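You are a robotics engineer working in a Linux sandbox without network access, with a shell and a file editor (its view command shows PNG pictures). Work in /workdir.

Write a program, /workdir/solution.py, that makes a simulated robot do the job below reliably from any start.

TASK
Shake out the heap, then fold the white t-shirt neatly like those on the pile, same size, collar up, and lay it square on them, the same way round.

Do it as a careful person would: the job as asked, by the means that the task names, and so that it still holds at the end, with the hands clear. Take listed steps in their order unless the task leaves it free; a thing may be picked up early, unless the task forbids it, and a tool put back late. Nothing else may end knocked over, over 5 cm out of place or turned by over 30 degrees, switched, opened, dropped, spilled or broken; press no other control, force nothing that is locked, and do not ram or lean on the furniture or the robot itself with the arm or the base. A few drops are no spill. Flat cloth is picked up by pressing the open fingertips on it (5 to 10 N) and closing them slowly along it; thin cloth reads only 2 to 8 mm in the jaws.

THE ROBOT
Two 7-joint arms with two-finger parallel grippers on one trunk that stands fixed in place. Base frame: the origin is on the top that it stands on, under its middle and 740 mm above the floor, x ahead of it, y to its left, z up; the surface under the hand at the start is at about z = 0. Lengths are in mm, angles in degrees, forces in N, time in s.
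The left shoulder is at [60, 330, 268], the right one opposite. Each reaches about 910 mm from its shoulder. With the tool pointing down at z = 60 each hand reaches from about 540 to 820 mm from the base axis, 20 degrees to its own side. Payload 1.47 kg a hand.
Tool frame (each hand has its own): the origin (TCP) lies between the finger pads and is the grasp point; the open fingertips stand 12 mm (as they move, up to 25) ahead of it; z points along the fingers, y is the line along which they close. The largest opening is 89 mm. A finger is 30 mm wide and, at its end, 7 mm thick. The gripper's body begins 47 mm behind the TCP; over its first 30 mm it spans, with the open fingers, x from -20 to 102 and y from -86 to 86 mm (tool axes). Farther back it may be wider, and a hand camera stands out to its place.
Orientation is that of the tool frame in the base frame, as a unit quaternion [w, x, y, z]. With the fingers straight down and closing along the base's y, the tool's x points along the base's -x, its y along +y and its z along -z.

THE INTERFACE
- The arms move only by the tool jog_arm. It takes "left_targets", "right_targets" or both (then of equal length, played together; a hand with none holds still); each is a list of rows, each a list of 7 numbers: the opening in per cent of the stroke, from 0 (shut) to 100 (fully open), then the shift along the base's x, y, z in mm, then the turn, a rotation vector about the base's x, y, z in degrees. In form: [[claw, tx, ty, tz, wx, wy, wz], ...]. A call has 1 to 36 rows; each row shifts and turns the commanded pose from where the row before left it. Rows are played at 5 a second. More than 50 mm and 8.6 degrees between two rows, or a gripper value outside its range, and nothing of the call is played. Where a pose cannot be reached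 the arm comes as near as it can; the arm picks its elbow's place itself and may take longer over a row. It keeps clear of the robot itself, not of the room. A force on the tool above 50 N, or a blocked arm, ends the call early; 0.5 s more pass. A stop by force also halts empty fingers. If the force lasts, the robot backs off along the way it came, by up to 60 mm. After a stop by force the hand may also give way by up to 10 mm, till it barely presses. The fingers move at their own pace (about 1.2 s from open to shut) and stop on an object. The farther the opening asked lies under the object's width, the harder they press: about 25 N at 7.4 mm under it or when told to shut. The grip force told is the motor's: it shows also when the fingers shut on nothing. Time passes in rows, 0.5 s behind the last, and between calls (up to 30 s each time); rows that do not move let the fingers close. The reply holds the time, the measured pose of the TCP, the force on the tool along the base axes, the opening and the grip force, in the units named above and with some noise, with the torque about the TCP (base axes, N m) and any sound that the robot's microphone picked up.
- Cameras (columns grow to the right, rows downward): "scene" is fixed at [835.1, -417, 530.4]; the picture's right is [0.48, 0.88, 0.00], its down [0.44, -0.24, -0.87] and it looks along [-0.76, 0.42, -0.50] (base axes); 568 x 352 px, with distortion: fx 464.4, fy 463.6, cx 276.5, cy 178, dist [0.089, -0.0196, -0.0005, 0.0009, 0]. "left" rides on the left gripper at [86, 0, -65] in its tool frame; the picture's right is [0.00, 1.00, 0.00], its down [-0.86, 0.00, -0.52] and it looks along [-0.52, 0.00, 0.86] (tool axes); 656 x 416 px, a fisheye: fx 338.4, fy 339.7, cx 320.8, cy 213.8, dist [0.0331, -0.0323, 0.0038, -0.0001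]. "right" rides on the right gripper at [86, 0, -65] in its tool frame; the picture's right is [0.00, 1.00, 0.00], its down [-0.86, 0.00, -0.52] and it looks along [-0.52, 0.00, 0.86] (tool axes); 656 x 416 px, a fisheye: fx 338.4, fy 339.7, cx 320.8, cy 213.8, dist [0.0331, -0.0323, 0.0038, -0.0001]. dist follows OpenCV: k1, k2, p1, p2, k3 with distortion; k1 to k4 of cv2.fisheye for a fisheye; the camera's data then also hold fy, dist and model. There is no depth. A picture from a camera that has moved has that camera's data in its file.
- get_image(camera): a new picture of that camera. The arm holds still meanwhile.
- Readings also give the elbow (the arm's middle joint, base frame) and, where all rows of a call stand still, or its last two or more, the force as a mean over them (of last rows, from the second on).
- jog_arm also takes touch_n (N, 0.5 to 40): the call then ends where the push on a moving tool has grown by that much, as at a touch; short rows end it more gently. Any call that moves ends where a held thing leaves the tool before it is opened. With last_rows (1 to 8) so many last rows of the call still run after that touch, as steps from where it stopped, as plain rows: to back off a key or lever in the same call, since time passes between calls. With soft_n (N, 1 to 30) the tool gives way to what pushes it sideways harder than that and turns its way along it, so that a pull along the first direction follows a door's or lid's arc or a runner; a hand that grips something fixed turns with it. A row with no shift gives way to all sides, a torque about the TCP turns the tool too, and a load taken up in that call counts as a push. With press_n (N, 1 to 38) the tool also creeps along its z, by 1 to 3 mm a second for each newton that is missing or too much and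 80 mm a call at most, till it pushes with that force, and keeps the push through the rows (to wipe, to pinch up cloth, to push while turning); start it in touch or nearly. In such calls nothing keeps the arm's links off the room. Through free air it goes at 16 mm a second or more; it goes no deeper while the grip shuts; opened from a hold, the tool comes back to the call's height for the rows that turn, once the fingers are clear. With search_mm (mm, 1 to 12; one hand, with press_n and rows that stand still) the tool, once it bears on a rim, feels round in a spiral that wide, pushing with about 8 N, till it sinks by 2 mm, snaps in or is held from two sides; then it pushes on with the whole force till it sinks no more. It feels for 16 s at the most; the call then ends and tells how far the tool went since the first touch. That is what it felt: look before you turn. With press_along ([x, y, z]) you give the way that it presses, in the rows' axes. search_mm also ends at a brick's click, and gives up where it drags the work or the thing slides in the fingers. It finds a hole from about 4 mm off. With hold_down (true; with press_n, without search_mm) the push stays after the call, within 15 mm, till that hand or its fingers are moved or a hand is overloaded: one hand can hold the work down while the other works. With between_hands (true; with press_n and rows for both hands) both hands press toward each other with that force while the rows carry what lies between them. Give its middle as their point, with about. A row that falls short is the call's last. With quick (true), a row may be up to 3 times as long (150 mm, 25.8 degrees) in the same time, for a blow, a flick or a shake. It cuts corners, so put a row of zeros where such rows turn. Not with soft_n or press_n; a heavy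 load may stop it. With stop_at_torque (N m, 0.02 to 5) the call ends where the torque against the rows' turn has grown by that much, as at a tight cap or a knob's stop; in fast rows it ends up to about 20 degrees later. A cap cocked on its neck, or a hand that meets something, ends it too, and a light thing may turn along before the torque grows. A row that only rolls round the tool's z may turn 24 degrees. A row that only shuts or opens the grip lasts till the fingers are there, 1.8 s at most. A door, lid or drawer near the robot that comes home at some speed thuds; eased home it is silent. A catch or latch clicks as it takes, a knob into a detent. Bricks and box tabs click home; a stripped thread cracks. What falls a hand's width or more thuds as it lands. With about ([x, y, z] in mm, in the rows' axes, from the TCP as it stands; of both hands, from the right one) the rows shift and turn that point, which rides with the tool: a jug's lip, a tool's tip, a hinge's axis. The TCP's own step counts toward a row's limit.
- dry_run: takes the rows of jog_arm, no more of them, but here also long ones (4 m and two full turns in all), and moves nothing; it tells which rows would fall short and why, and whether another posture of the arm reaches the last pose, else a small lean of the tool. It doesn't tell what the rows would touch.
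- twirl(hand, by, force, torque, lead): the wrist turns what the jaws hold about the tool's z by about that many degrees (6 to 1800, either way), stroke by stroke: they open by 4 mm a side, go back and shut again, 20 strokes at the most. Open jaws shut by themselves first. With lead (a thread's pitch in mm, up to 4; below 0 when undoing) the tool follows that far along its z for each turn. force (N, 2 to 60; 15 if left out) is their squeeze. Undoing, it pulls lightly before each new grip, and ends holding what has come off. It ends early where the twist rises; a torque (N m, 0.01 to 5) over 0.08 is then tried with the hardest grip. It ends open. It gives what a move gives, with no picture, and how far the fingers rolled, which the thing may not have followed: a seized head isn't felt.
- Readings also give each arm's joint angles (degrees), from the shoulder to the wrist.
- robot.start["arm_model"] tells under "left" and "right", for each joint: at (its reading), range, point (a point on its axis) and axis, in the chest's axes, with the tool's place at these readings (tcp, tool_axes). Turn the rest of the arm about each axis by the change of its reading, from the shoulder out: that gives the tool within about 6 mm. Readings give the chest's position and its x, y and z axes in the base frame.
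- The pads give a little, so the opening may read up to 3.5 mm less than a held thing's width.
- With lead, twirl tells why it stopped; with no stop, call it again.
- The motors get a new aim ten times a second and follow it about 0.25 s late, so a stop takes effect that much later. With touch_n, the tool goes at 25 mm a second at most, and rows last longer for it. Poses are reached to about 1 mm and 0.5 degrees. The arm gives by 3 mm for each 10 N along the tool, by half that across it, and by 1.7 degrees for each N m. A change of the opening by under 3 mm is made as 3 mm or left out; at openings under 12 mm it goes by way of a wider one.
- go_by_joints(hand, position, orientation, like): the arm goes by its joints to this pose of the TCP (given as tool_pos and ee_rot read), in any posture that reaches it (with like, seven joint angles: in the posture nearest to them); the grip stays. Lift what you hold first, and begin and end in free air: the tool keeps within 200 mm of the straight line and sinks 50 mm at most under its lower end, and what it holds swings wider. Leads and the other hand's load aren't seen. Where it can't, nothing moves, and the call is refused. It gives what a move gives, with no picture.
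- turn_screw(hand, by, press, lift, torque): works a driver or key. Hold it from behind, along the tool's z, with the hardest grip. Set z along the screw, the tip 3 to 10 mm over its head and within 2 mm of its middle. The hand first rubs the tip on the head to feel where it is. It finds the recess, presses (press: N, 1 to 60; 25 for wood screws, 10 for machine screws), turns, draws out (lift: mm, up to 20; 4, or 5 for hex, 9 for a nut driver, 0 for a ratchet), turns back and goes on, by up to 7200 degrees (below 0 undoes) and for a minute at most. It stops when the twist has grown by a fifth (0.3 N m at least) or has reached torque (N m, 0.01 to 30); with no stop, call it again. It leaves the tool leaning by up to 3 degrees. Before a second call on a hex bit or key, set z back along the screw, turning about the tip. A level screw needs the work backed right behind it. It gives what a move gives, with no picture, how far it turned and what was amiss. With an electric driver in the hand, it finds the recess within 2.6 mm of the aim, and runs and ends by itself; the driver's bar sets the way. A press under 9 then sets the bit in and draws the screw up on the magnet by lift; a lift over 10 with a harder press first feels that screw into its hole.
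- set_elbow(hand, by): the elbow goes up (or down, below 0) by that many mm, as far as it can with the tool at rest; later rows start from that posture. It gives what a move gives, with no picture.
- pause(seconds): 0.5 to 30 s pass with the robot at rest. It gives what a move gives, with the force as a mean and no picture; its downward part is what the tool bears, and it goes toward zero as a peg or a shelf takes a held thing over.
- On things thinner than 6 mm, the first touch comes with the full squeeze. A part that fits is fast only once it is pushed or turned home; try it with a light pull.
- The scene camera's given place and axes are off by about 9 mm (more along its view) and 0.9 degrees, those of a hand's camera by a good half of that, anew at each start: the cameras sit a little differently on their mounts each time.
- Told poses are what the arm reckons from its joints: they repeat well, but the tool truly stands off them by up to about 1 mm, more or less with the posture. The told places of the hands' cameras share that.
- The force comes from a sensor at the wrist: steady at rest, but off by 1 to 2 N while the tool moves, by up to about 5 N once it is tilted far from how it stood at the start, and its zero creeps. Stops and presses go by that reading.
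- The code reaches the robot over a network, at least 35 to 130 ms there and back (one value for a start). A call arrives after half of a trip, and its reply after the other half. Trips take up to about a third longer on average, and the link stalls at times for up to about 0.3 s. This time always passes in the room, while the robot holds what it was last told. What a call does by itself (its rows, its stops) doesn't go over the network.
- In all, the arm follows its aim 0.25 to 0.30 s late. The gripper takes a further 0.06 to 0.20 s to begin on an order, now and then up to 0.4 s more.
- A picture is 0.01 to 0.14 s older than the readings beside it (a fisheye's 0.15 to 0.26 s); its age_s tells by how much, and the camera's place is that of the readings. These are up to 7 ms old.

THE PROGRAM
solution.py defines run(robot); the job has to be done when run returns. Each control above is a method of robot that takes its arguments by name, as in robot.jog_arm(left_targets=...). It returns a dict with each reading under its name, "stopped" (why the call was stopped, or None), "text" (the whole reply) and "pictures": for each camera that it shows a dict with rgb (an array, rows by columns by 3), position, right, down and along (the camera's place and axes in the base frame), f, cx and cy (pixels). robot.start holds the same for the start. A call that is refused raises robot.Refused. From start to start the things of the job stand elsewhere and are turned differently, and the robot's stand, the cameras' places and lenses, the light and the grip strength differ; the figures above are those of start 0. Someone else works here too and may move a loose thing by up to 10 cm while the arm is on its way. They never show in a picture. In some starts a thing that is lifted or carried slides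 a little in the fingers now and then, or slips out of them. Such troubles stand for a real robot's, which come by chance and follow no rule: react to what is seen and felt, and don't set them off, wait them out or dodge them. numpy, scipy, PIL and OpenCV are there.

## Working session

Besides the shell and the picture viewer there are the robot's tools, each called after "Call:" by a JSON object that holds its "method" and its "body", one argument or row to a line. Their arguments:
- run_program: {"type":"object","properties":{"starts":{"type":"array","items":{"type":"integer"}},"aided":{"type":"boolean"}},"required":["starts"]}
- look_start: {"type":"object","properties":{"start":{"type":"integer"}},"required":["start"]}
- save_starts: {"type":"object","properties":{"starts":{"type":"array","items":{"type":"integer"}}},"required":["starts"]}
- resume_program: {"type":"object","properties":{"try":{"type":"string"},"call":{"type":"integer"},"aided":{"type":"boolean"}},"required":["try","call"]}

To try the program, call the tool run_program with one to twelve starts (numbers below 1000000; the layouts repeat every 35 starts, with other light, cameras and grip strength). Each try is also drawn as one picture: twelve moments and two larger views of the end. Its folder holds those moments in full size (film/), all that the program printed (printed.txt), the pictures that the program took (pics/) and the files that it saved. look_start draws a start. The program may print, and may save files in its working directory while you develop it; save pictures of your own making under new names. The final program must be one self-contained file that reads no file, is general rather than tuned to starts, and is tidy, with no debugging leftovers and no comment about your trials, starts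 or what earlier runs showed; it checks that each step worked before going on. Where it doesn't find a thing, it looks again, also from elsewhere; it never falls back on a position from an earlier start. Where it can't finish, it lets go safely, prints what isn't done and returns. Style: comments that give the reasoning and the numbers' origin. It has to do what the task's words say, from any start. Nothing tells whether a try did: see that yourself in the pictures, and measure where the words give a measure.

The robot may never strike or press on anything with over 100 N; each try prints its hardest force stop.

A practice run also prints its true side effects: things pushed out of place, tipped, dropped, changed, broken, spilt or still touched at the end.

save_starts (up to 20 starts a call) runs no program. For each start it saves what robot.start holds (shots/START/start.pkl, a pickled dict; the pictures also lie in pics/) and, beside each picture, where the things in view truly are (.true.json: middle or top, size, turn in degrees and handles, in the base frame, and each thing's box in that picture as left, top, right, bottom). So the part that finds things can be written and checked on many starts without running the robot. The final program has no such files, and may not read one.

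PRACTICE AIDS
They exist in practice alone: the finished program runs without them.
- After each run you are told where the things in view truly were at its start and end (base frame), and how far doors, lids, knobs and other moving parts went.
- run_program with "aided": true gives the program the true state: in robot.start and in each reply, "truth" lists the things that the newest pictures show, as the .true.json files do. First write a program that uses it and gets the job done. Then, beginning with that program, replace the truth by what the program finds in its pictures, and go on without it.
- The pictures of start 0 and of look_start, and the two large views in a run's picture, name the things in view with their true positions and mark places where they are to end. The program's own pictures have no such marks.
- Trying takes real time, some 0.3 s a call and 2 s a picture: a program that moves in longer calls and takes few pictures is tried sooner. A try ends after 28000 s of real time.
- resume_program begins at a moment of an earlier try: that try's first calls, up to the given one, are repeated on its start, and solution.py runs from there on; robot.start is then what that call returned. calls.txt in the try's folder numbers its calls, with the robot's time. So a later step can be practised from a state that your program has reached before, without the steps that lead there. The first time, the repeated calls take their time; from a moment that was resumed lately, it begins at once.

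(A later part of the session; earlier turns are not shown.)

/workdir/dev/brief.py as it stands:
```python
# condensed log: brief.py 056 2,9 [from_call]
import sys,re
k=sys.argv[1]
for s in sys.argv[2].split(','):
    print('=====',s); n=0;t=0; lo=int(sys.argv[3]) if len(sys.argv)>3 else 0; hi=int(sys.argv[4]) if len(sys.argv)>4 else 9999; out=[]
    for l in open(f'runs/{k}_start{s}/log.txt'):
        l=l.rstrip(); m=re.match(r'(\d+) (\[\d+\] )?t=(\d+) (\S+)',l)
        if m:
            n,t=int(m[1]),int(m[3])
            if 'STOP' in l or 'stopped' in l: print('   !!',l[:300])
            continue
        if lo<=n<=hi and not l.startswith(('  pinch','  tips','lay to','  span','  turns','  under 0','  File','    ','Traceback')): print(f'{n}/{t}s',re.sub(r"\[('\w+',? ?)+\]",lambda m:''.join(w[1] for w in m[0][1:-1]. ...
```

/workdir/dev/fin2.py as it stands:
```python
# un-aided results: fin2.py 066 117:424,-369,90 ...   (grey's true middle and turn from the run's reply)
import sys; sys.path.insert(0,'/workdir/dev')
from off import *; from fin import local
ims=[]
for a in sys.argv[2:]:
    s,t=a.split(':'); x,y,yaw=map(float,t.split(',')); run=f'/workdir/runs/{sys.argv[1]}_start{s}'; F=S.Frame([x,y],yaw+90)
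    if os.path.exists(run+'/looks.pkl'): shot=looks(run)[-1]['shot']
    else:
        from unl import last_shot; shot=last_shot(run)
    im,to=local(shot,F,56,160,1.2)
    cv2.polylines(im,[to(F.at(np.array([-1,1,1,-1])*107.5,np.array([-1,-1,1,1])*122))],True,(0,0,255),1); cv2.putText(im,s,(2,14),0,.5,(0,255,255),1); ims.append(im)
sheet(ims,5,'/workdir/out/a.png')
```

Call:
{"method": "run_program", "body": {
  "starts": [175,179,180,181,188,190,192,198,203,209]
}}

```text
start 175: the program ran to its end; ended at 369 s after 167 calls; force stops 0; side effects: none; picture: runs/068_start175/film.png
truly, at the start (base frame, mm): white t-shirt middle [418.0, -172.0, 37.0], its own corners (two of the hem, then the upper outer ends) [[498.0, -176.0, 1.0], [418.0, -195.0, 1.0], [400.0, -71.0, 1.0], [476.0, -243.0, 3.0]], the middle of its top edge [334.0, -112.0, 2.0], 16% lying open; folded grey t-shirt middle [448.0, -506.0, 31.0], turned 97.0 degrees; folded black t-shirt middle [446.0, -502.0, 10.0], turned 94.0 degrees
truly, at the end (base frame, mm): white t-shirt middle [456.0, -505.0, 55.0], its own corners (two of the hem, then the upper outer ends) [[340.0, -548.0, 50.0], [349.0, -477.0, 50.0], [449.0, -443.0, 52.0], [438.0, -539.0, 53.0]], the middle of its top edge [346.0, -516.0, 49.0], 25% lying open; folded grey t-shirt middle [448.0, -506.0, 31.0], turned 97.0 degrees
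The shirt lies folded on the pile.

start 179: the program ran to its end; ended at 1270 s after 565 calls; force stops 0; side effects: none; picture: runs/068_start179/film.png
truly, at the start (base frame, mm): white t-shirt middle [335.0, -170.0, 36.0], its own corners (two of the hem, then the upper outer ends) [[349.0, -239.0, 2.0], [319.0, -194.0, 2.0], [334.0, -62.0, 1.0], [413.0, -197.0, 11.0]], the middle of its top edge [343.0, -132.0, 40.0], 16% lying open; folded grey t-shirt middle [367.0, -596.0, 31.0], turned 96.0 degrees; folded black t-shirt middle [364.0, -592.0, 10.0], turned 93.0 degrees
truly, at the end (base frame, mm): white t-shirt middle [377.0, -582.0, 55.0], its own corners (two of the hem, then the upper outer ends) [[258.0, -641.0, 52.0], [244.0, -551.0, 50.0], [350.0, -594.0, 59.0], [352.0, -534.0, 51.0]], the middle of its top edge [274.0, -580.0, 57.0], 25% lying open; folded grey t-shirt middle [367.0, -596.0, 31.0], turned 96.0 degrees
Starting over: it is not smooth, it does not lie square on the pile
Starting over: its width is off
The shirt lies folded on the pile.

start 180: the program ran to its end; ended at 1061 s after 484 calls; force stops 0; side effects: none; picture: runs/068_start180/film.png
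truly, at the start (base frame, mm): white t-shirt middle [315.0, -150.0, 37.0], its own corners (two of the hem, then the upper outer ends) [[301.0, -81.0, 2.0], [331.0, -126.0, 2.0], [316.0, -258.0, 1.0], [237.0, -123.0, 11.0]], the middle of its top edge [307.0, -189.0, 40.0], 16% lying open; folded grey t-shirt middle [360.0, -525.0, 31.0], turned 87.0 degrees; folded black t-shirt middle [363.0, -514.0, 10.0], turned 85.0 degrees
truly, at the end (base frame, mm): white t-shirt middle [364.0, -526.0, 55.0], its own corners (two of the hem, then the upper outer ends) [[233.0, -568.0, 47.0], [239.0, -474.0, 43.0], [360.0, -472.0, 50.0], [348.0, -516.0, 50.0]], the middle of its top edge [254.0, -506.0, 60.0], 26% lying open; folded grey t-shirt middle [360.0, -525.0, 31.0], turned 87.0 degrees
Starting over: its width is off, something sticks out
The shirt lies folded on the pile.

start 181: the program ran to its end; ended at 1245 s after 536 calls; force stops 1, the hardest at 50 N; side effects: none; picture: runs/068_start181/film.png
truly, at the start (base frame, mm): white t-shirt middle [131.0, 151.0, 36.0], its own corners (two of the hem, then the upper outer ends) [[92.0, 93.0, 2.0], [103.0, 146.0, 2.0], [206.0, 229.0, 1.0], [167.0, 78.0, 11.0]], the middle of its top edge [164.0, 173.0, 40.0], 16% lying open; folded grey t-shirt middle [330.0, 410.0, 31.0], turned -139.0 degrees; folded black t-shirt middle [319.0, 404.0, 10.0], turned -142.0 degrees
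truly, at the end (base frame, mm): white t-shirt middle [316.0, 441.0, 54.0], its own corners (two of the hem, then the upper outer ends) [[423.0, 360.0, 36.0], [341.0, 304.0, 55.0], [303.0, 392.0, 49.0], [334.0, 416.0, 47.0]], the middle of its top edge [380.0, 359.0, 61.0], 27% lying open
truly, parts that move: light switch rocker turns from -7 (shut) to 7 (open) degrees: 7 at the start, 7 to 7 on the way, 7 at the end; room door lever turns from 0 (shut) to 40 (open) degrees: -0 at the start, -0 to -0 on the way, -0 at the end
Starting over: something sticks out, it does not lie square on the pile
Starting over: a move ended early (stopped in row 2 (left hand): the force on the tool passed its limit at 50 N (the readings are from after the stop); the commanded pose is now the measured one)
The shirt lies folded on the pile.

start 188: the program ran to its end; ended at 1110 s after 514 calls; force stops 1, the hardest at 50 N; side effects: none; picture: runs/068_start188/film.png
truly, at the start (base frame, mm): white t-shirt middle [418.0, -72.0, 37.0], its own corners (two of the hem, then the upper outer ends) [[498.0, -76.0, 1.0], [418.0, -95.0, 1.0], [400.0, 29.0, 1.0], [476.0, -143.0, 3.0]], the middle of its top edge [334.0, -12.0, 2.0], 16% lying open
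truly, at the end (base frame, mm): white t-shirt middle [511.0, -462.0, 55.0], its own corners (two of the hem, then the upper outer ends) [[379.0, -501.0, 54.0], [378.0, -411.0, 62.0], [504.0, -513.0, 62.0], [514.0, -508.0, 51.0]], the middle of its top edge [402.0, -455.0, 55.0], 27% lying open; folded grey t-shirt middle [503.0, -459.0, 31.0], turned 92.0 degrees
Starting over: a move ended early (stopped in row 1 (left hand): the force on the tool passed its limit at 50 N (the readings are from after the stop); the commanded pose is now the measured one)
Starting over: the fingers get no hold of the shirt
The shirt lies folded on the pile.

start 190: the program ran to its end; ended at 400 s after 180 calls; force stops 0; side effects: none; picture: runs/068_start190/film.png
truly, at the start (base frame, mm): white t-shirt middle [365.0, -50.0, 37.0], its own corners (two of the hem, then the upper outer ends) [[351.0, 19.0, 2.0], [381.0, -26.0, 2.0], [366.0, -158.0, 1.0], [287.0, -23.0, 11.0]], the middle of its top edge [357.0, -89.0, 40.0], 16% lying open; folded grey t-shirt middle [395.0, -379.0, 31.0], turned 99.0 degrees; folded black t-shirt middle [393.0, -378.0, 10.0], turned 97.0 degrees
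truly, at the end (base frame, mm): white t-shirt middle [414.0, -383.0, 54.0], its own corners (two of the hem, then the upper outer ends) [[322.0, -446.0, 54.0], [290.0, -360.0, 54.0], [416.0, -396.0, 57.0], [392.0, -360.0, 55.0]], the middle of its top edge [293.0, -393.0, 45.0], 28% lying open; folded grey t-shirt middle [395.0, -380.0, 31.0], turned 99.0 degrees
The shirt lies folded on the pile.

start 192: the program ran to its end; ended at 511 s after 217 calls; force stops 0; side effects: none; picture: runs/068_start192/film.png
truly, at the start (base frame, mm): white t-shirt middle [415.0, -50.0, 37.0], its own corners (two of the hem, then the upper outer ends) [[401.0, 19.0, 2.0], [431.0, -26.0, 2.0], [416.0, -158.0, 1.0], [337.0, -23.0, 11.0]], the middle of its top edge [407.0, -89.0, 40.0], 16% lying open; folded grey t-shirt middle [474.0, -506.0, 31.0], turned 92.0 degrees; folded black t-shirt middle [475.0, -499.0, 10.0], turned 90.0 degrees
truly, at the end (base frame, mm): white t-shirt middle [481.0, -502.0, 54.0], its own corners (two of the hem, then the upper outer ends) [[352.0, -554.0, 43.0], [366.0, -436.0, 49.0], [475.0, -547.0, 58.0], [478.0, -463.0, 51.0]], the middle of its top edge [362.0, -501.0, 64.0], 27% lying open; folded grey t-shirt middle [473.0, -507.0, 31.0], turned 92.0 degrees
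The shirt lies folded on the pile.

start 198: the program ran to its end; ended at 1040 s after 478 calls; force stops 0; side effects: none; picture: runs/068_start198/film.png
truly, at the start (base frame, mm): white t-shirt middle [418.0, -122.0, 37.0], its own corners (two of the hem, then the upper outer ends) [[498.0, -126.0, 1.0], [418.0, -145.0, 1.0], [400.0, -21.0, 1.0], [476.0, -193.0, 3.0]], the middle of its top edge [334.0, -62.0, 2.0], 16% lying open; folded grey t-shirt middle [488.0, -553.0, 31.0], turned 85.0 degrees; folded black t-shirt middle [491.0, -541.0, 10.0], turned 83.0 degrees
truly, at the end (base frame, mm): white t-shirt middle [488.0, -542.0, 55.0], its own corners (two of the hem, then the upper outer ends) [[355.0, -568.0, 37.0], [372.0, -466.0, 43.0], [501.0, -521.0, 59.0], [469.0, -495.0, 56.0]], the middle of its top edge [394.0, -515.0, 47.0], 26% lying open; folded grey t-shirt middle [488.0, -554.0, 31.0], turned 85.0 degrees
Starting over: it does not lie square on the pile
The shirt lies folded on the pile.

start 203: the program ran to its end; ended at 805 s after 319 calls; force stops 0; side effects: none; picture: runs/068_start203/film.png
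truly, at the start (base frame, mm): white t-shirt middle [131.0, 151.0, 36.0], its own corners (two of the hem, then the upper outer ends) [[92.0, 93.0, 2.0], [103.0, 146.0, 2.0], [206.0, 229.0, 1.0], [167.0, 78.0, 11.0]], the middle of its top edge [164.0, 173.0, 40.0], 16% lying open; folded grey t-shirt middle [343.0, 423.0, 31.0], turned -142.0 degrees; folded black t-shirt middle [331.0, 415.0, 10.0], turned -145.0 degrees
truly, at the end (base frame, mm): white t-shirt middle [334.0, 430.0, 54.0], its own corners (two of the hem, then the upper outer ends) [[469.0, 368.0, 63.0], [371.0, 290.0, 49.0], [257.0, 380.0, 51.0], [335.0, 455.0, 46.0]], the middle of its top edge [407.0, 339.0, 49.0], 28% lying open; folded grey t-shirt middle [343.0, 423.0, 31.0], turned -142.0 degrees
truly, parts that move: light switch rocker turns from -7 (shut) to 7 (open) degrees: 7 at the start, 7 to 7 on the way, 7 at the end
The shirt lies folded on the pile.

start 209: the program ran to its end; ended at 2235 s after 1040 calls; force stops 0; side effects: none; picture: runs/068_start209/film.png
truly, at the start (base frame, mm): white t-shirt middle [415.0, -50.0, 37.0], its own corners (two of the hem, then the upper outer ends) [[401.0, 19.0, 2.0], [431.0, -26.0, 2.0], [416.0, -158.0, 1.0], [337.0, -23.0, 11.0]], the middle of its top edge [407.0, -89.0, 40.0], 16% lying open; folded grey t-shirt middle [467.0, -385.0, 31.0], turned 100.0 degrees; folded black t-shirt middle [464.0, -384.0, 10.0], turned 97.0 degrees
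truly, at the end (base frame, mm): white t-shirt middle [464.0, -384.0, 53.0], its own corners (two of the hem, then the upper outer ends) [[358.0, -458.0, 56.0], [335.0, -339.0, 48.0], [478.0, -369.0, 47.0], [451.0, -384.0, 47.0]], the middle of its top edge [342.0, -395.0, 47.0], 30% lying open; folded grey t-shirt middle [467.0, -385.0, 31.0], turned 100.0 degrees
Starting over: the fingers get no hold of the shirt
Starting over: the fingers get no hold of the shirt
Starting over: the fingers get no hold of the shirt
Starting over: the shirt slipped out of a hand
Starting over: the front of the shirt is not on top
Not done well: its width is off, something sticks out
```

```bash
cd /workdir; export OMP_NUM_THREADS=1 OPENBLAS_NUM_THREADS=1; python3 dev/fin2.py 068 175:448,-506,97 179:367,-596,96 180:360,-525,87 181:330,410,-139 188:503,-459,92 190:395,-380,99 192:473,-507,92 198:488,-554,85 203:343,423,-142 209:467,-385,100; grep -H -E "^  off" runs/068_*/log.txt | cut -c15-200; for r in runs/068_*; do echo $r $(grep -E "^[0-9]+ \[" $r/log.txt | tail -1 | cut -c1-30); done
```

```text
175/log.txt:  off [-1,-7,-4,4,-1,-8,-6,4] turn -2.58 [3,-4] -4.9
179/log.txt:  off [12,-1,-11,-12,16,-2,-7,-7] turn -8.05 [4,-2] 5.71
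179/log.txt:  off [-10,-10,-6,14,-8,-4,-6,14] turn -2.55 [0,-13] -4.09
179/log.txt:  off [-16,-1,-5,6,-12,-1,-7,5] turn 3.05 [-9,-5] 3.68
180/log.txt:  off [10,10,-2,2,8,9,4,2] turn 1.13 [1,-3] -3.27
180/log.txt:  off [1,-6,7,-10,0,-2,6,-11] turn -2.77 [4,6] -1.23
181/log.txt:  off [31,-24,30,-42,32,-19,31,-40] turn -8.6 [27,35] 19.29
181/log.txt:  off [8,2,4,-1,8,7,8,4] turn -8.48 [3,6] -9.73
188/log.txt:  off [0,-3,10,-6,-1,-1,5,-7] turn 2.52 [2,7] 0.0
190/log.txt:  off [11,-3,-9,6,8,-1,-9,5] turn -2.03 [7,-9] -0.41
192/log.txt:  off [-4,2,9,0,0,4,12,0] turn -3.08 [-3,2] -4.09
198/log.txt:  off [-16,3,-2,-2,-17,7,-5,0] turn 2.09 [-10,-2] 4.49
198/log.txt:  off [-13,6,12,-12,-14,9,9,-13] turn 1.03 [-10,12] 0.82
203/log.txt:  off [3,6,4,-2,1,9,3,-2] turn -0.95 [-1,-1] -1.23
209/log.txt:  off [14,12,12,-12,15,10,19,-12] turn -2.57 [0,11] -2.05
runs/068_start175 166 [2182] t=369 hold_eye<view
runs/068_start179 564 [6571] t=1270 hold_eye<vie
runs/068_start180 483 [5148] t=1061 hold_eye<vie
runs/068_start181 535 [5691] t=1245 hold_eye<vie
runs/068_start188 513 [5117] t=1110 hold_eye<vie
runs/068_start190 179 [2164] t=400 hold_eye<view
runs/068_start192 216 [2935] t=511 hold_eye<view
runs/068_start198 477 [5483] t=1040 hold_eye<vie
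runs/068_start203 318 [3871] t=804 hold_eye<view
runs/068_start209 1039 [8611] t=2235 hold_eye<vi
```

View /workdir/out/a.png

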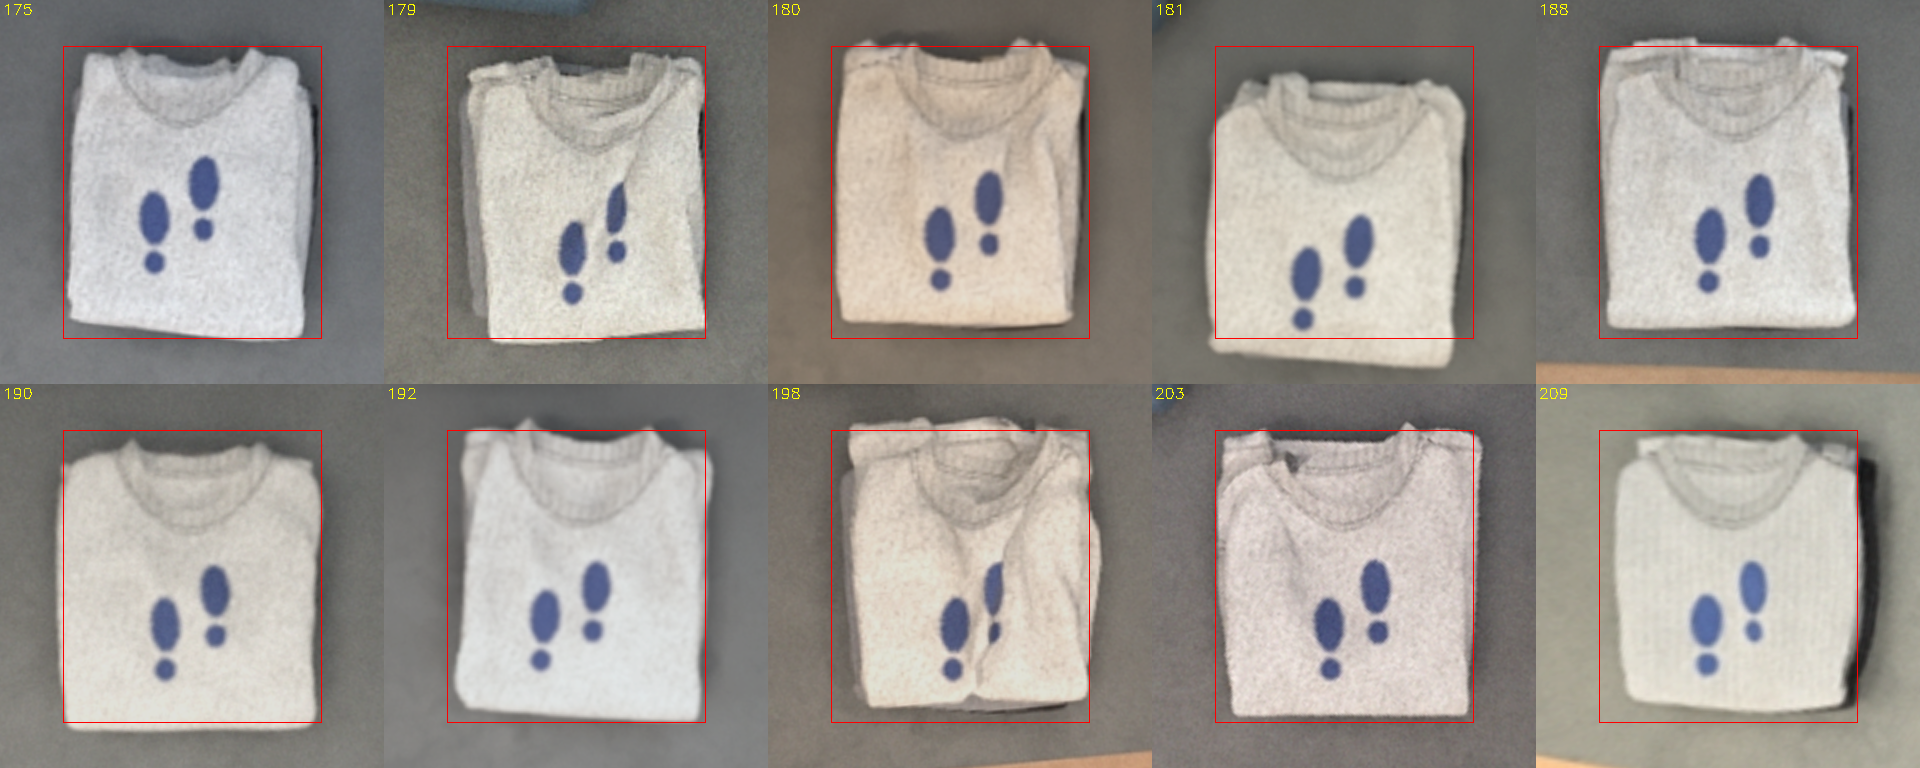

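```bash
cd /workdir; python3 dev/brief.py 068 209 | grep -v "flat?\|   by \|^.*s $\|Traceback\|  hem \[" | cut -c1-190 | grep -v " hem \["
```

```text
===== 209
13/22s calib 5 4 [3.4, 5.8, -14.9, 0.1, -0.0, 0.2, 3.7] 1.81
17/27s surveyed [470,-384] 189.37 201.0 226.0 walls [(-180, 124), (180, 136)]
18/27s state 0.42 []
29/50s state 0.4 []
43/82s state 0.58 d
62/121s state 0.61 ds
80/160s state 0.94 dss
92/215s state 0.9 dss
111/261s state 0.91 dsss
129/300s state 0.97 dsssh
148/348s state 0.95 dssshh
160/371s state 0.94 dssshh
160/371s   ease -28.97 best 12.85
161/371s flap 1 [197,385,151,35] 96.0
174/397s one flap: stray 14.0 neck -2.07 other side [163,170]
174/397s flap -1 [201,354,157,20] 96.52
187/425s strip [189,199,197,200,199,197,196,195,193] neck -1.72 len 492.82
199/447s strip [197,202,205,205,204,201,202,199,195] neck -5.33 len 493.87
211/471s strip [197,207,207,207,205,203,201,201,195] neck -4.17 len 491.77
219/487s <run_path>.Trouble: the fingers get no hold of the shirt
225/496s state 0.71 []
239/527s state 0.54 d
255/563s state 0.56 ds
272/603s state 0.56 dss
292/643s state 0.57 dsss
308/681s state 0.96 dssss
326/719s state 0.98 dssssh
344/760s state 0.97 dsssshh
344/760s   ease -5.92 best 12.85
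345/760s flap 1 [203,369,171,18] 96.0
358/787s one flap: stray 4.0 neck 10.88 other side [176,156]
358/787s flap -1 [182,351,172,22] 93.28
371/813s strip [194,197,201,204,203,202,193,198,202] neck 5.9 len 492.62
385/840s strip [195,200,209,212,211,207,201,203,206] neck 6.54 len 489.81
399/875s   folded [395,-115] -97.99 211.0 228.0 ends [137,122] ink 0  widths [215,215,213,213,209,207,207,201,197]
413/906s   folded [398,-57] 80.22 215.0 234.0 ends [127,126] ink 392 [-7,-32] widths [206,206,200,208,216,216,218,216,207]
413/906s   p67 216.8 239.6 box [230,247] out [5,8,6,1] fill 0.88 rough 20.72
415/909s stack 0.84 0.84
428/936s   folded [407,-46] 85.24 219.0 233.0 ends [116,123] ink 392 [-8,-30] widths [208,210,202,212,221,221,220,218,210]
428/936s   p67 220.6 237.0 box [237,243] out [5,12,5,1] fill 0.87 rough 30.38
430/940s stack 4.18 4.18
443/965s   folded [416,-37] 89.8 219.0 232.0 ends [110,125] ink 393 [-9,-28] widths [211,209,199,208,221,219,219,217,205]
443/965s   p67 218.8 235.0 box [236,244] out [6,11,8,1] fill 0.86 rough 29.13
445/968s stack 4.24 4.24
454/991s <run_path>.Trouble: the fingers get no hold of the shirt
460/999s state 0.6 []
474/1033s state 0.51 d
488/1063s state 0.39 dd
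507/1102s state 0.6 dds
528/1148s state 0.98 ddss
546/1188s state 0.98 ddssh
564/1224s state 0.99 ddsshh
581/1260s state 0.98 ddsshhh
581/1260s   ease 3.12 best 12.85
582/1260s flap 1 [207,385,166,20] 97.5
595/1288s one flap: stray 8.0 neck 3.16 other side [167,166]
595/1288s flap -1 [221,376,160,20] 96.71
608/1314s strip [185,195,196,199,200,201,198,201,204] neck 3.83 len 485.44
620/1336s strip [196,201,201,200,202,202,198,202,203] neck 3.65 len 485.28
632/1357s strip [192,201,201,202,203,201,199,201,203] neck 4.35 len 485.29
640/1373s <run_path>.Trouble: the fingers get no hold of the shirt
646/1381s state 0.72 []
660/1413s state 0.53 d
676/1449s state 0.7 ds
694/1493s state 0.66 dss
711/1531s state 0.99 dsss
730/1573s state 0.97 dsssh
   !! 737 [6827] t=1586 carry<lay L[304,292,138,169,-11,2] w1.9 F[0,-1,-1] e3 R[595,245,137,194,27,7] w0.0 F[-1,-1,1] e1 stopped in row 3 (right hand): the held thing left the tool; the comm
737/1586s TROUBLE         ~~~~~~~~^^^^^^^^^^^^^
737/1586s <run_path>.Slipped: the shirt slipped out of a hand
744/1597s state 0.98 []
763/1634s state 0.97 h
763/1634s   ease 0.23 best 12.85
764/1634s flap 1 [207,382,158,7] 97.5
778/1665s one flap: stray 5.0 neck 2.72 other side [181,174]
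778/1665s flap -1 [207,351,163,23] 96.82
791/1695s strip [190,193,198,198,198,202,203,208,212] neck 11.73 len 475.97
808/1734s   folded [450,180] 75.98 211.0 224.0 ends [143,129] ink 0  widths [203,209,209,209,212,212,212,196,197]
823/1768s   folded [459,219] 255.77 218.0 250.0 ends [128,134] ink 354 [-14,-52] widths [197,203,205,213,218,222,225,217,217]
823/1768s   p67 218.0 255.0 box [225,263] out [3,4,6,2] fill 0.91 rough 20.53
825/1771s stack 8.64 8.64
839/1798s   folded [455,208] 259.4 211.0 248.0 ends [119,135] ink 312 [-16,-46] widths [202,201,202,207,211,218,222,218,218]
839/1798s   p67 217.0 250.0 box [228,262] out [3,7,10,2] fill 0.88 rough 26.0
841/1801s stack 6.62 6.62
855/1836s   folded [507,-369] 198.6 219.0 298.0 ends [158,164] ink 0  widths [105,180,216,221,223,219,219,220,220]
855/1836s <run_path>.Trouble: the front of the shirt is not on top
859/1842s state 0.7 []
877/1887s state 0.61 d
893/1924s state 0.64 ds
914/1966s state 0.57 dss
933/2008s state 0.99 dsss
951/2046s state 0.98 dsssh
951/2046s   ease -6.58 best 12.85
952/2046s flap 1 [213,374,166,21] 97.0
966/2074s one flap: stray 7.0 neck 2.78 other side [163,167]
966/2074s flap -1 [210,366,164,17] 96.31
980/2103s strip [204,209,208,207,208,208,206,209,212] neck 7.73 len 491.01
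994/2129s strip [207,216,216,214,216,217,214,213,214] neck 10.35 len 490.46
1008/2161s   folded [382,-107] -98.4 221.0 230.0 ends [132,132] ink 0  widths [223,224,221,221,224,221,219,217,218]
1022/2191s   folded [389,-47] 80.39 216.0 234.0 ends [123,118] ink 359 [-5,-30] widths [218,216,214,214,218,218,214,220,217]
1022/2191s   p67 218.0 236.0 box [225,246] out [1,6,8,2] fill 0.92 rough 20.19
1024/2195s stack 0.82 0.82
1040/2235s   folded [458,-386] 187.92 235.0 238.0 ends [109,117] ink 402 [-6,-24] widths [237,242,237,237,235,229,228,224,216]
1040/2235s   p67 235.8 239.8 box [243,257] out [2,5,16,2] fill 0.88 rough 16.34
1040/2235s   off [14,12,12,-12,15,10,19,-12] turn -2.57 [0,11] -2.05
```

```bash
cd /workdir; python3 dev/brief.py 068 188,181,198 | grep -v "flat?\|   by \|^.*s $\|Traceback" | cut -c1-190 | grep -v " hem \[\|state 0.[3-7]"
```

```text
===== 188
13/24s calib 5 4 [4.0, -4.2, 1.7, 0.3, -0.3, -0.1, -2.3] 1.83
17/29s surveyed [504,-457] 181.71 203.0 225.0 walls [(-180, 122), (180, 134)]
91/198s state 0.94 dsss
110/268s state 1.0 dsssh
110/268s   ease -6.56 best 3.46
111/268s flap 1 [238,347,169,19] 97.0
126/302s one flap: stray 3.0 neck 8.44 other side [171,173]
126/302s flap -1 [211,385,163,21] 94.89
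139/327s strip [184,187,192,192,194,197,196,197,200] neck 3.13 len 486.34
153/352s strip [192,195,196,197,200,199,198,198,199] neck 3.38 len 481.87
   !! 159 [1869] t=363 pinch<handle L[314,262,28,210,5,-8] w8.8 F[0,1,3] e5 R[172,185,32,230,16,5] w3.2 F[1,0,1] e12 stopped in row 1 (left hand): the force on the tool passed its limit at 5
159/363s TROUBLE ^^^^^^^^^^^^^^
159/363s <run_path>.Trouble: a move ended early (stopped in row 1 (left hand): the force on the tool passed its limit at 50 N (the readings are from after the stop); the commanded
214/485s state 0.97 dss
233/530s state 0.99 dssh
254/573s state 0.98 dsshh
254/573s   ease -25.51 best 3.46
255/573s flap 1 [213,385,169,18] 97.0
270/603s one flap: stray 2.0 neck 12.52 other side [175,172]
270/603s flap -1 [201,335,168,22] 93.87
283/629s strip [179,186,186,187,187,188,186,186,189] neck 1.89 len 486.95
297/654s strip [185,188,187,188,188,189,188,188,189] neck 2.15 len 489.31
311/679s strip [189,190,187,190,188,190,187,189,188] neck 3.44 len 486.72
319/695s <run_path>.Trouble: the fingers get no hold of the shirt
374/807s state 0.98 dss
392/851s state 0.99 dssh
414/897s state 0.99 dsshh
414/897s   ease -24.89 best 3.46
415/897s flap 1 [207,385,169,15] 97.0
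430/928s one flap: stray 4.0 neck 7.12 other side [174,176]
430/928s flap -1 [209,335,169,20] 95.22
443/955s strip [187,188,189,190,190,188,186,188,190] neck -2.35 len 488.12
455/978s strip [185,189,194,194,193,191,188,189,191] neck -1.32 len 488.35
467/1000s strip [184,195,197,196,194,193,189,188,189] neck -0.61 len 489.12
480/1031s   folded [443,-105] -58.04 194.0 247.0 ends [119,125] ink 0  widths [192,192,194,195,194,192,192,182,181]
496/1067s   folded [448,-118] 120.76 195.0 239.0 ends [119,121] ink 353 [-5,-38] widths [193,186,184,192,196,195,198,201,196]
496/1067s   p67 197.0 240.8 box [204,248] out [3,4,6,1] fill 0.91 rough 24.53
498/1070s stack -6.7 -6.7
514/1110s   folded [496,-462] 184.99 202.0 237.0 ends [121,111] ink 426 [-5,-36] widths [206,200,202,204,203,204,200,200,204]
514/1110s   p67 203.0 237.0 box [211,247] out [3,5,6,5] fill 0.92 rough 16.06
514/1110s   off [0,-3,10,-6,-1,-1,5,-7] turn 2.52 [2,7] 0.0
===== 181
13/20s calib 5 4 [1.5, 4.2, 1.7, -0.5, 0.6, 0.1, 1.3] 1.26
19/29s surveyed [327,406] -48.5 200.0 222.0 walls [(-45, 525), (180, 320)]
93/226s state 0.94 dsss
112/293s state 0.98 dsssh
130/333s state 0.99 dssshh
148/369s state 0.98 dssshhh
148/369s   ease -9.49 best -9.69
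149/369s flap 1 [206,356,170,24] 96.0
163/395s one flap: stray 5.0 neck 6.39 other side [159,161]
163/395s flap -1 [219,374,153,24] 94.4
177/426s strip [186,191,190,189,193,194,191,191,191] neck 1.32 len 485.82
191/455s strip [195,195,193,193,194,194,193,191,191] neck 0.64 len 483.28
208/488s   folded [258,15] -156.7 205.0 233.0 ends [131,136] ink 0  widths [202,200,203,203,206,206,210,203,201]
226/526s   folded [311,39] 22.88 202.0 229.0 ends [130,128] ink 309 [-12,-34] widths [195,196,194,197,203,205,203,207,209]
226/526s   p67 203.0 240.8 box [211,246] out [6,2,5,0] fill 0.91 rough 16.7
228/529s stack -3.9 -3.9
244/564s   folded [366,425] -53.86 208.0 213.0 ends [108,122] ink 382 [-10,-20] widths [191,205,204,205,208,210,211,206,192]
244/564s   p67 208.8 217.0 box [213,241] out [1,2,18,7] fill 0.87 rough 15.53
244/564s   off [31,-24,30,-42,32,-19,31,-40] turn -8.6 [27,35] 19.29
244/564s <run_path>.Trouble: something sticks out, it does not lie square on the pile
323/775s state 0.87 dsss
   !! 328 [3858] t=785 pinch<lay L[241,330,49,80,4,29] w43.7 F[0,1,0] e12 R[70,105,46,235,-8,-12] w44.5 F[0,0,0] e7 stopped in row 2 (left hand): the force on the tool passed its limit at 50
328/785s TROUBLE pinch
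328/785s <run_path>.Trouble: a move ended early (stopped in row 2 (left hand): the force on the tool passed its limit at 50 N (the readings are from after the stop); the commanded
335/795s state 0.87 []
388/939s state 0.94 dss
406/979s state 0.99 dssh
424/1019s state 0.98 dsshh
424/1019s   ease -8.01 best -9.69
425/1019s flap 1 [207,385,160,24] 95.5
440/1049s one flap: stray 8.0 neck 17.22 other side [172,167]
440/1049s flap -1 [190,385,169,27] 91.2
457/1079s strip [173,181,188,189,187,192,191,192,195] neck 17.95 len 482.84
471/1104s strip [174,190,192,192,192,193,190,194,196] neck 14.09 len 476.87
488/1138s   folded [397,154] 66.06 198.0 231.0 ends [136,114] ink 0  widths [197,195,194,197,200,199,199,165,176]
504/1172s   folded [376,100] 244.14 204.0 233.0 ends [115,123] ink 290 [-4,-45] widths [185,193,195,199,205,206,209,205,181]
504/1172s   p67 204.8 235.8 box [211,244] out [2,4,5,2] fill 0.9 rough 28.39
506/1176s stack -13.76 -13.76
520/1205s   folded [368,87] 242.49 204.0 231.0 ends [106,118] ink 316 [-1,-38] widths [190,194,198,201,204,208,212,198,170]
520/1205s   p67 205.0 231.0 box [212,236] out [5,2,5,0] fill 0.91 rough 21.45
522/1208s stack -11.84 -11.84
536/1245s   folded [321,434] -51.92 207.0 232.0 ends [99,121] ink 390 [0,-38] widths [203,203,205,210,209,207,207,207,187]
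536/1245s   p67 208.8 234.0 box [211,241] out [1,1,5,1] fill 0.93 rough 14.06
536/1245s   off [8,2,4,-1,8,7,8,4] turn -8.48 [3,6] -9.73
===== 198
13/22s calib 5 4 [8.5, 3.6, -0.7, 0.3, -0.2, 0.4, -0.8] 2.12
17/26s surveyed [487,-555] 174.21 202.0 224.0 walls [(-179, 129), (180, 140)]
108/221s state 0.97 dssss
127/294s state 1.0 dssssh
146/340s state 0.96 dsssshh
146/340s   ease -24.61 best -14.56
147/340s flap 1 [208,374,165,23] 96.5
163/370s one flap: stray 5.0 neck 18.0 other side [171,171]
163/370s flap -1 [197,335,166,23] 92.0
178/400s strip [185,186,189,188,184,180,178,180,183] neck 5.1 len 478.68
194/429s   folded [404,167] 61.17 194.0 239.0 ends [119,126] ink 0  widths [191,192,193,193,195,193,194,192,192]
211/464s   folded [455,244] 248.72 190.0 238.0 ends [126,127] ink 313 [-6,-43] widths [177,177,180,187,190,192,193,193,201]
211/464s   p67 192.0 246.0 box [203,254] out [3,7,2,6] fill 0.89 rough 21.33
213/467s stack -40.37 -40.37
232/515s   folded [490,-544] 178.41 191.0 224.0 ends [119,101] ink 354 [-6,-43] widths [187,187,187,189,197,195,192,199,197]
232/515s   p67 194.0 231.0 box [207,240] out [3,10,6,3] fill 0.88 rough 27.83
232/515s   off [-16,3,-2,-2,-17,7,-5,0] turn 2.09 [-10,-2] 4.49
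232/515s <run_path>.Trouble: it does not lie square on the pile
360/781s state 0.97 ddsssss
377/821s state 1.0 ddsssssh
396/870s state 0.96 ddssssshh
396/870s   ease -24.71 best -14.56
397/870s flap 1 [201,383,162,26] 95.5
410/898s one flap: stray 5.0 neck 20.53 other side [168,162]
410/898s flap -1 [231,380,164,30] 90.37
425/928s strip [182,183,188,189,189,185,183,179,177] neck 10.91 len 489.71
441/958s   folded [422,136] 60.24 198.0 246.0 ends [129,126] ink 0  widths [196,198,198,200,198,197,194,191,189]
457/993s   folded [466,208] 244.36 190.0 236.0 ends [125,125] ink 342 [1,-44] widths [192,188,184,185,193,194,193,203,197]
457/993s   p67 196.0 243.0 box [206,249] out [6,4,4,2] fill 0.9 rough 23.01
459/997s stack -38.99 -38.99
478/1040s   folded [478,-541] 176.92 199.0 235.0 ends [119,108] ink 296 [8,-48] widths [187,187,195,203,207,206,192,197,198]
478/1040s   p67 201.0 236.0 box [208,240] out [1,6,4,1] fill 0.91 rough 28.49
478/1040s   off [-13,6,12,-12,-14,9,9,-13] turn 1.03 [-10,12] 0.82
```

```bash
cd /workdir; cat > dev/t42.py <<'E'
import re,glob,sys
for run in sorted(glob.glob('/workdir/runs/%s_*'%sys.argv[1])):
    L=open(run+'/log.txt').read().split('\n'); st='L'; out=[]; prev=None
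    for l in L:
        if l.startswith('lay to'): st='L'
        elif l.startswith('flap'): st='F'
        elif l.startswith('strip'): st='H'
        elif l.startswith('  folded'): st='R'
        elif l.startswith('stack') or l.startswith('  off'): st='C'
        elif l.startswith('TROUBLE'): out.append('||')
        m=re.search(r'(pinch|carry|rise)<(\w+) L\S+ w(\S+) F\S+ e\d+ R\S+ w(\S+)',l)
        if m:
            w=[float(m[3]),float(m[4])]
            if m[1]=='pinch' and max(w)<20:
                out.append(f'{st}{w[0]:.1f}/{w[1]:.1f}'); prev=len(out)-1
            elif m[1]=='carry' and prev is not None and st!='L':
                out[prev]=out[prev].split('>')[0]+f'>{w[0]:.1f}/{w[1]:.1f}'
            elif m[1]=='rise' and prev is not None: out[prev]+='x'; prev=None
    print(run[-3:],' '.join(out))
E
python3 dev/t42.py 068; python3 dev/t42.py '06[67]' | sed 's/L[0-9./x]* //g'
```

```text
175 L4.4/2.4 L4.4/3.6 L2.4/2.0 F4.0/3.2>4.0/3.2 F4.4/2.8>4.4/2.8 H3.2/4.0>3.2/4.0 R7.2/7.2>6.8/7.2 C8.0/11.2>6.8/9.6
179 L2.7/2.7 L3.7/2.7 L2.7/2.4 L2.4/2.4 F3.1/3.1>3.1/3.1 F3.1/3.1>3.1/2.7 H4.1/5.1>3.7/4.4 R6.8/8.2>6.5/6.8 C3.7/8.5x C6.5/8.2>5.1/6.5 || L2.7/3.7 L2.7/4.1 L2.4/3.1 F4.1/2.4>4.1/2.4 F5.1/2.7>5.1/2.7 H3.7/5.4>3.7/5.1 R7.5/7.5>7.1/6.8 C9.5/8.2>7.5/6.1 || L7.5/3.1 L3.1/3.7 L4.1/5.4 L2.4/2.7 F4.8/3.1>4.8/3.1 F3.1/2.4>3.7/2.4 H2.7/4.4x H3.7/7.1>3.1/6.5 R8.2/8.2>7.1/8.2 C9.5/7.5>7.5/6.1
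180 L3.5/4.9 L2.4/3.1 L3.5/3.5 L2.1/2.4 L2.8/2.4 F2.8/2.8>2.8/2.8 F3.1/3.1>3.1/3.1 H3.1/2.8x H3.5/3.1>3.5/3.1 R8.0/6.3>6.3/5.9 C8.4/7.7>7.3/6.3 || L3.8/2.8 L3.1/2.8 L4.5/3.8 L3.8/3.5 L2.1/2.1 L2.4/2.8 L2.4/2.1 F2.8/2.8>2.8/2.8 F2.4/3.8>2.4/3.8 H5.6/3.5>5.2/3.1 R8.8/7.3>7.7/6.6 C8.8/10.1>7.7/8.0
181 L3.1/3.5 L2.7/3.5 L3.5/2.7 L2.7/2.7 L1.2/2.7 L2.7/2.7 F2.7/4.3>2.7/4.3 F2.3/3.5>2.3/3.5 H2.7/5.1x H3.9/5.1>3.5/4.7 R6.2/7.0>5.5/6.6 C7.0/10.9>5.9/9.4 || L3.5/5.5 L3.5/3.9 L3.9/3.5x || L3.1/2.7 L3.5/3.1 L2.7/2.3 L3.1/2.3 F3.5/2.7>3.5/2.7 F3.9/3.5>3.9/3.5 H2.7/4.7x H6.2/6.6>5.1/5.9 R6.6/7.4>5.5/6.2 C5.9/9.4x C6.2/10.5>5.5/9.0
188 L4.8/2.8 L4.0/3.5 L3.2/3.5 L2.0/2.5 F2.8/3.2>2.5/3.2 F3.2/4.5>3.2/4.0 H3.5/2.5x H8.8/3.2x || L4.5/4.0 L2.8/4.0 L2.8/2.5 L2.8/2.0 F2.5/6.0>2.5/5.5 F2.8/4.5>2.8/4.5 H2.8/3.5x H2.8/3.5x H2.5/4.0x || L4.0/2.8 L2.8/3.5 L2.5/2.5 L2.5/1.5 F2.5/4.0>2.5/4.0 F3.2/4.0>3.2/3.5 H4.5/2.8x H2.8/4.5x H6.8/6.5>6.8/4.5 R8.0/7.2>7.5/6.5 C7.5/7.5>6.5/5.5
190 L3.1/3.6 L3.1/3.6 L2.3/2.9 F6.0/2.9>5.2/2.9 F3.9/2.9>3.9/2.9 H3.6/2.3x H3.9/3.6>3.9/3.1 R7.3/7.3>6.8/6.8 C6.5/8.1>4.7/6.0
192 L6.5/6.7 L3.1/4.3 L3.1/3.1 L4.8/6.5 L1.9/2.9 F4.3/3.1>4.1/3.1 F4.1/2.9>4.1/3.1 H4.8/3.1>4.1/3.1 R7.9/6.7>7.2/6.5 C9.1/10.1>7.7/7.7
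198 L4.1/4.3 L3.6/4.3 L4.1/3.6 L3.6/3.6 L2.4/2.4x L3.2/2.4 F4.3/3.2>4.3/3.2 F4.1/3.2>4.1/3.2 H6.9/3.2>6.4/3.2 R8.0/8.4>7.1/7.6 C11.2/7.6>9.2/6.4 || L4.3/2.4 L3.6/4.3 L2.4/4.3 L2.4/4.1 L2.8/4.3 L2.0/2.8 L2.8/2.4 F4.3/3.2>4.3/3.2 F3.2/2.4>3.2/2.4 H4.8/4.1>4.8/3.2 R6.9/7.6>6.4/6.9 C10.4/7.6>8.4/5.2
203 L3.2/4.3 L2.0/3.5 L4.1/4.3 L3.2/4.9 L5.2/4.1 L3.2/2.9 L4.1/4.9 L2.9/2.3 L2.3/2.3 F2.9/3.5>2.9/3.5 F3.2/4.1>2.9/4.1 H4.1/4.3>3.5/4.3 R6.7/6.7>6.4/6.7 C6.1/7.5x C8.1/8.1>6.4/6.7
209 L2.9/2.9 L2.9/2.6 L0.0/2.9x L3.8/3.2 L2.9/2.6 L1.9/2.6 L0.0/1.9x F3.2/3.8>3.2/3.5 F2.6/3.8>2.6/3.8 H2.9/1.6x H3.5/1.6x H3.2/1.6x || L1.9/3.5 L1.9/3.2 L2.9/3.5 L2.9/3.5 L1.9/1.9 L1.9/2.6 F2.6/3.2>2.6/3.2 F2.9/2.9>2.9/2.9 H3.8/1.9x H4.5/3.5>4.5/3.5 R7.0/6.4>6.7/6.1 C9.3/0.0x C9.3/1.6x C9.0/2.9x || L1.9/3.5 L3.2/3.2 L1.9/1.9 L1.6/2.6 L1.9/2.9 F3.8/3.2>3.8/3.2 F2.6/2.9>2.9/2.9 H1.9/2.9x H3.5/2.6x H2.6/3.2x || L2.6/2.9 L2.6/3.2 L3.5/3.2 L1.9/2.6 L1.9/1.6x || L2.6/2.6 F4.5/2.6>3.8/2.6 F3.2/4.5>3.2/4.5 H3.5/3.5>3.5/3.5 R9.3/6.4>9.0/6.4 C9.6/6.1x C8.3/6.1>7.7/5.1 || L3.8/3.8 L2.9/3.2 L3.2/4.5 L1.9/1.9 F2.6/3.2>2.6/3.2 F2.6/2.9>2.6/2.9 H3.8/1.9x H4.5/4.5>3.8/4.5 R7.7/7.0>6.7/6.7 C8.0/8.0>6.7/6.1
113 ||
117 F2.5/2.5>2.5/2.5 F3.9/2.5>3.9/2.8 H4.5/6.4>3.9/5.6 R7.3/7.6>6.7/7.3 C8.1/8.1>6.7/7.3 || F3.9/2.8>3.9/2.8 F5.3/3.6>4.8/3.6 H3.6/5.9>3.6/5.6 R7.6/8.1>7.3/7.3 C8.7/8.1>7.6/6.4
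123 F2.9/3.1>2.9/3.1 F3.6/2.4>3.6/2.4 H1.9/4.0x H3.1/5.2>3.1/4.8 R7.9/8.8>6.8/7.6 C10.3/7.9>8.4/6.8
125 F3.7/2.8>3.2/2.3 F4.4/2.8>3.9/2.8 H3.2/2.8x H4.4/3.7>4.4/3.7 R7.1/6.4>6.4/5.5 C7.6/8.7>6.9/8.1 || F3.9/2.3>3.9/2.3 F4.4/3.7>4.4/3.7 || F3.2/3.9>3.2/3.9 F3.2/4.4>3.2/4.4 H3.2/3.2>3.2/3.2 R7.6/8.1>7.1/7.1 C10.3/9.9>8.7/8.1 C7.6/8.1>6.9/7.1
129 F3.3/2.2>3.0/2.2 F3.3/3.7>3.7/4.1 H4.1/3.0>3.7/2.2 R7.8/7.8>6.7/6.3 C9.2/8.1>8.1/5.9
131 F2.4/4.1>2.4/3.6 F2.4/3.2>2.4/3.2 H3.6/2.4x H3.2/2.0x H3.2/3.6>3.2/3.2 R6.9/7.6>6.4/7.1 C11.6/4.1x C9.9/6.4>9.2/5.2 C9.7/6.9>7.6/6.0
132 || F3.7/2.7>3.7/2.7 F4.8/2.7>4.4/2.7 H3.7/6.5>3.7/4.8 R7.5/6.8>7.1/6.5 C8.8/6.1x C6.1/6.8>5.1/6.1 C6.8/6.8>4.8/6.5 || F2.7/3.1>2.7/3.1 F3.1/3.7>3.1/3.7 H3.7/3.7>3.1/3.1 R6.8/6.8>6.5/6.5 C6.1/8.2x C7.5/7.1>6.1/6.1
134 || F4.3/2.4>4.1/2.4 F4.1/2.4>4.1/2.4 H3.5/3.2>3.2/3.2 R5.7/6.8>4.9/6.8 C8.9/9.7>6.8/7.3
135 F2.8/2.8>2.8/2.8 F2.4/3.2>2.4/3.2 H3.2/4.4>2.8/4.0 R7.2/8.0>7.2/7.6 C8.8/8.0>8.4/5.2 C8.0/8.0>7.2/7.6
137 F4.4/2.4>4.4/2.4 F4.8/2.9>4.8/2.9 H3.5/2.4x H4.0/4.8>4.0/4.4 R6.8/8.8>5.9/7.9 C7.9/6.4>6.4/4.4
148 F3.2/2.8>3.2/2.8 F4.3/2.4>4.1/2.4 H3.2/3.2>3.2/3.2 R6.9/7.6>6.4/6.9 C8.0/8.4>6.4/6.9
149 F3.5/2.7>3.5/2.7 F3.2/2.4>3.2/2.4 H4.9/3.5>4.3/3.5 R6.8/8.4>6.5/6.8 C8.1/8.9>7.3/7.3 C8.9/8.1>8.1/7.3 C8.1/4.1x || F4.3/3.2>4.1/3.2 F3.2/2.7>3.2/2.7 H4.9/3.2>4.3/3.2 R8.1/6.8>7.3/6.5 C9.7/4.3x C9.7/6.8>8.4/5.7 || L1.9/2.7x
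151 || F3.6/3.6>3.6/3.6 F2.4/2.4>2.4/2.4 H2.7/3.6x H3.3/3.6>3.3/3.3 R6.3/8.4>6.0/7.5 C8.7/8.4>7.5/6.9
159 F4.0/2.8>4.0/2.8 F4.4/2.4>4.4/2.4 H4.0/2.8x H4.4/6.8>4.0/6.8 R7.2/6.8>6.8/6.4 C6.8/7.2>6.0/6.4
161 F4.4/3.6>4.0/3.6 F4.0/2.4>4.0/2.4 H3.2/2.8x H3.6/3.6>3.6/3.6 R7.6/7.6>6.8/6.4 C10.0/7.2>8.4/4.8
162 F2.3/3.0>2.3/3.0 F2.7/2.3>3.0/2.3 H2.7/1.9x H2.7/4.6x H3.0/4.9>2.7/4.6 R8.0/7.6>6.8/7.2 C4.9/8.4x C8.0/8.0>7.2/7.2
165 F1.9/4.0>1.6/3.6 F3.6/2.9>3.6/2.9 H3.6/2.9x H4.3/3.6>4.3/3.6 R6.8/7.9>6.5/7.2 C7.2/10.8>6.0/8.8
168 || || || || || || || || || || ||
170 F3.3/3.3>3.3/3.3 F3.3/3.6>3.3/3.6 H3.3/5.3>3.3/5.3 R7.9/7.3>7.9/6.9 C8.9/7.3>7.6/5.0 C4.0/7.9x C4.3/7.9x C5.9/9.2>4.3/8.2 || F4.0/2.6>3.6/2.6 F4.3/3.6>4.0/3.6 H4.3/5.6>4.0/5.3 R8.2/6.9>7.9/6.9 C7.3/11.2>6.3/9.2
173 F4.3/3.2>4.3/2.8 || F4.3/3.6>4.1/3.2 F3.6/3.2>3.6/3.2 H4.3/3.6>4.1/3.2 R7.1/8.0>7.1/7.6 C8.4/7.6>7.1/6.0
```

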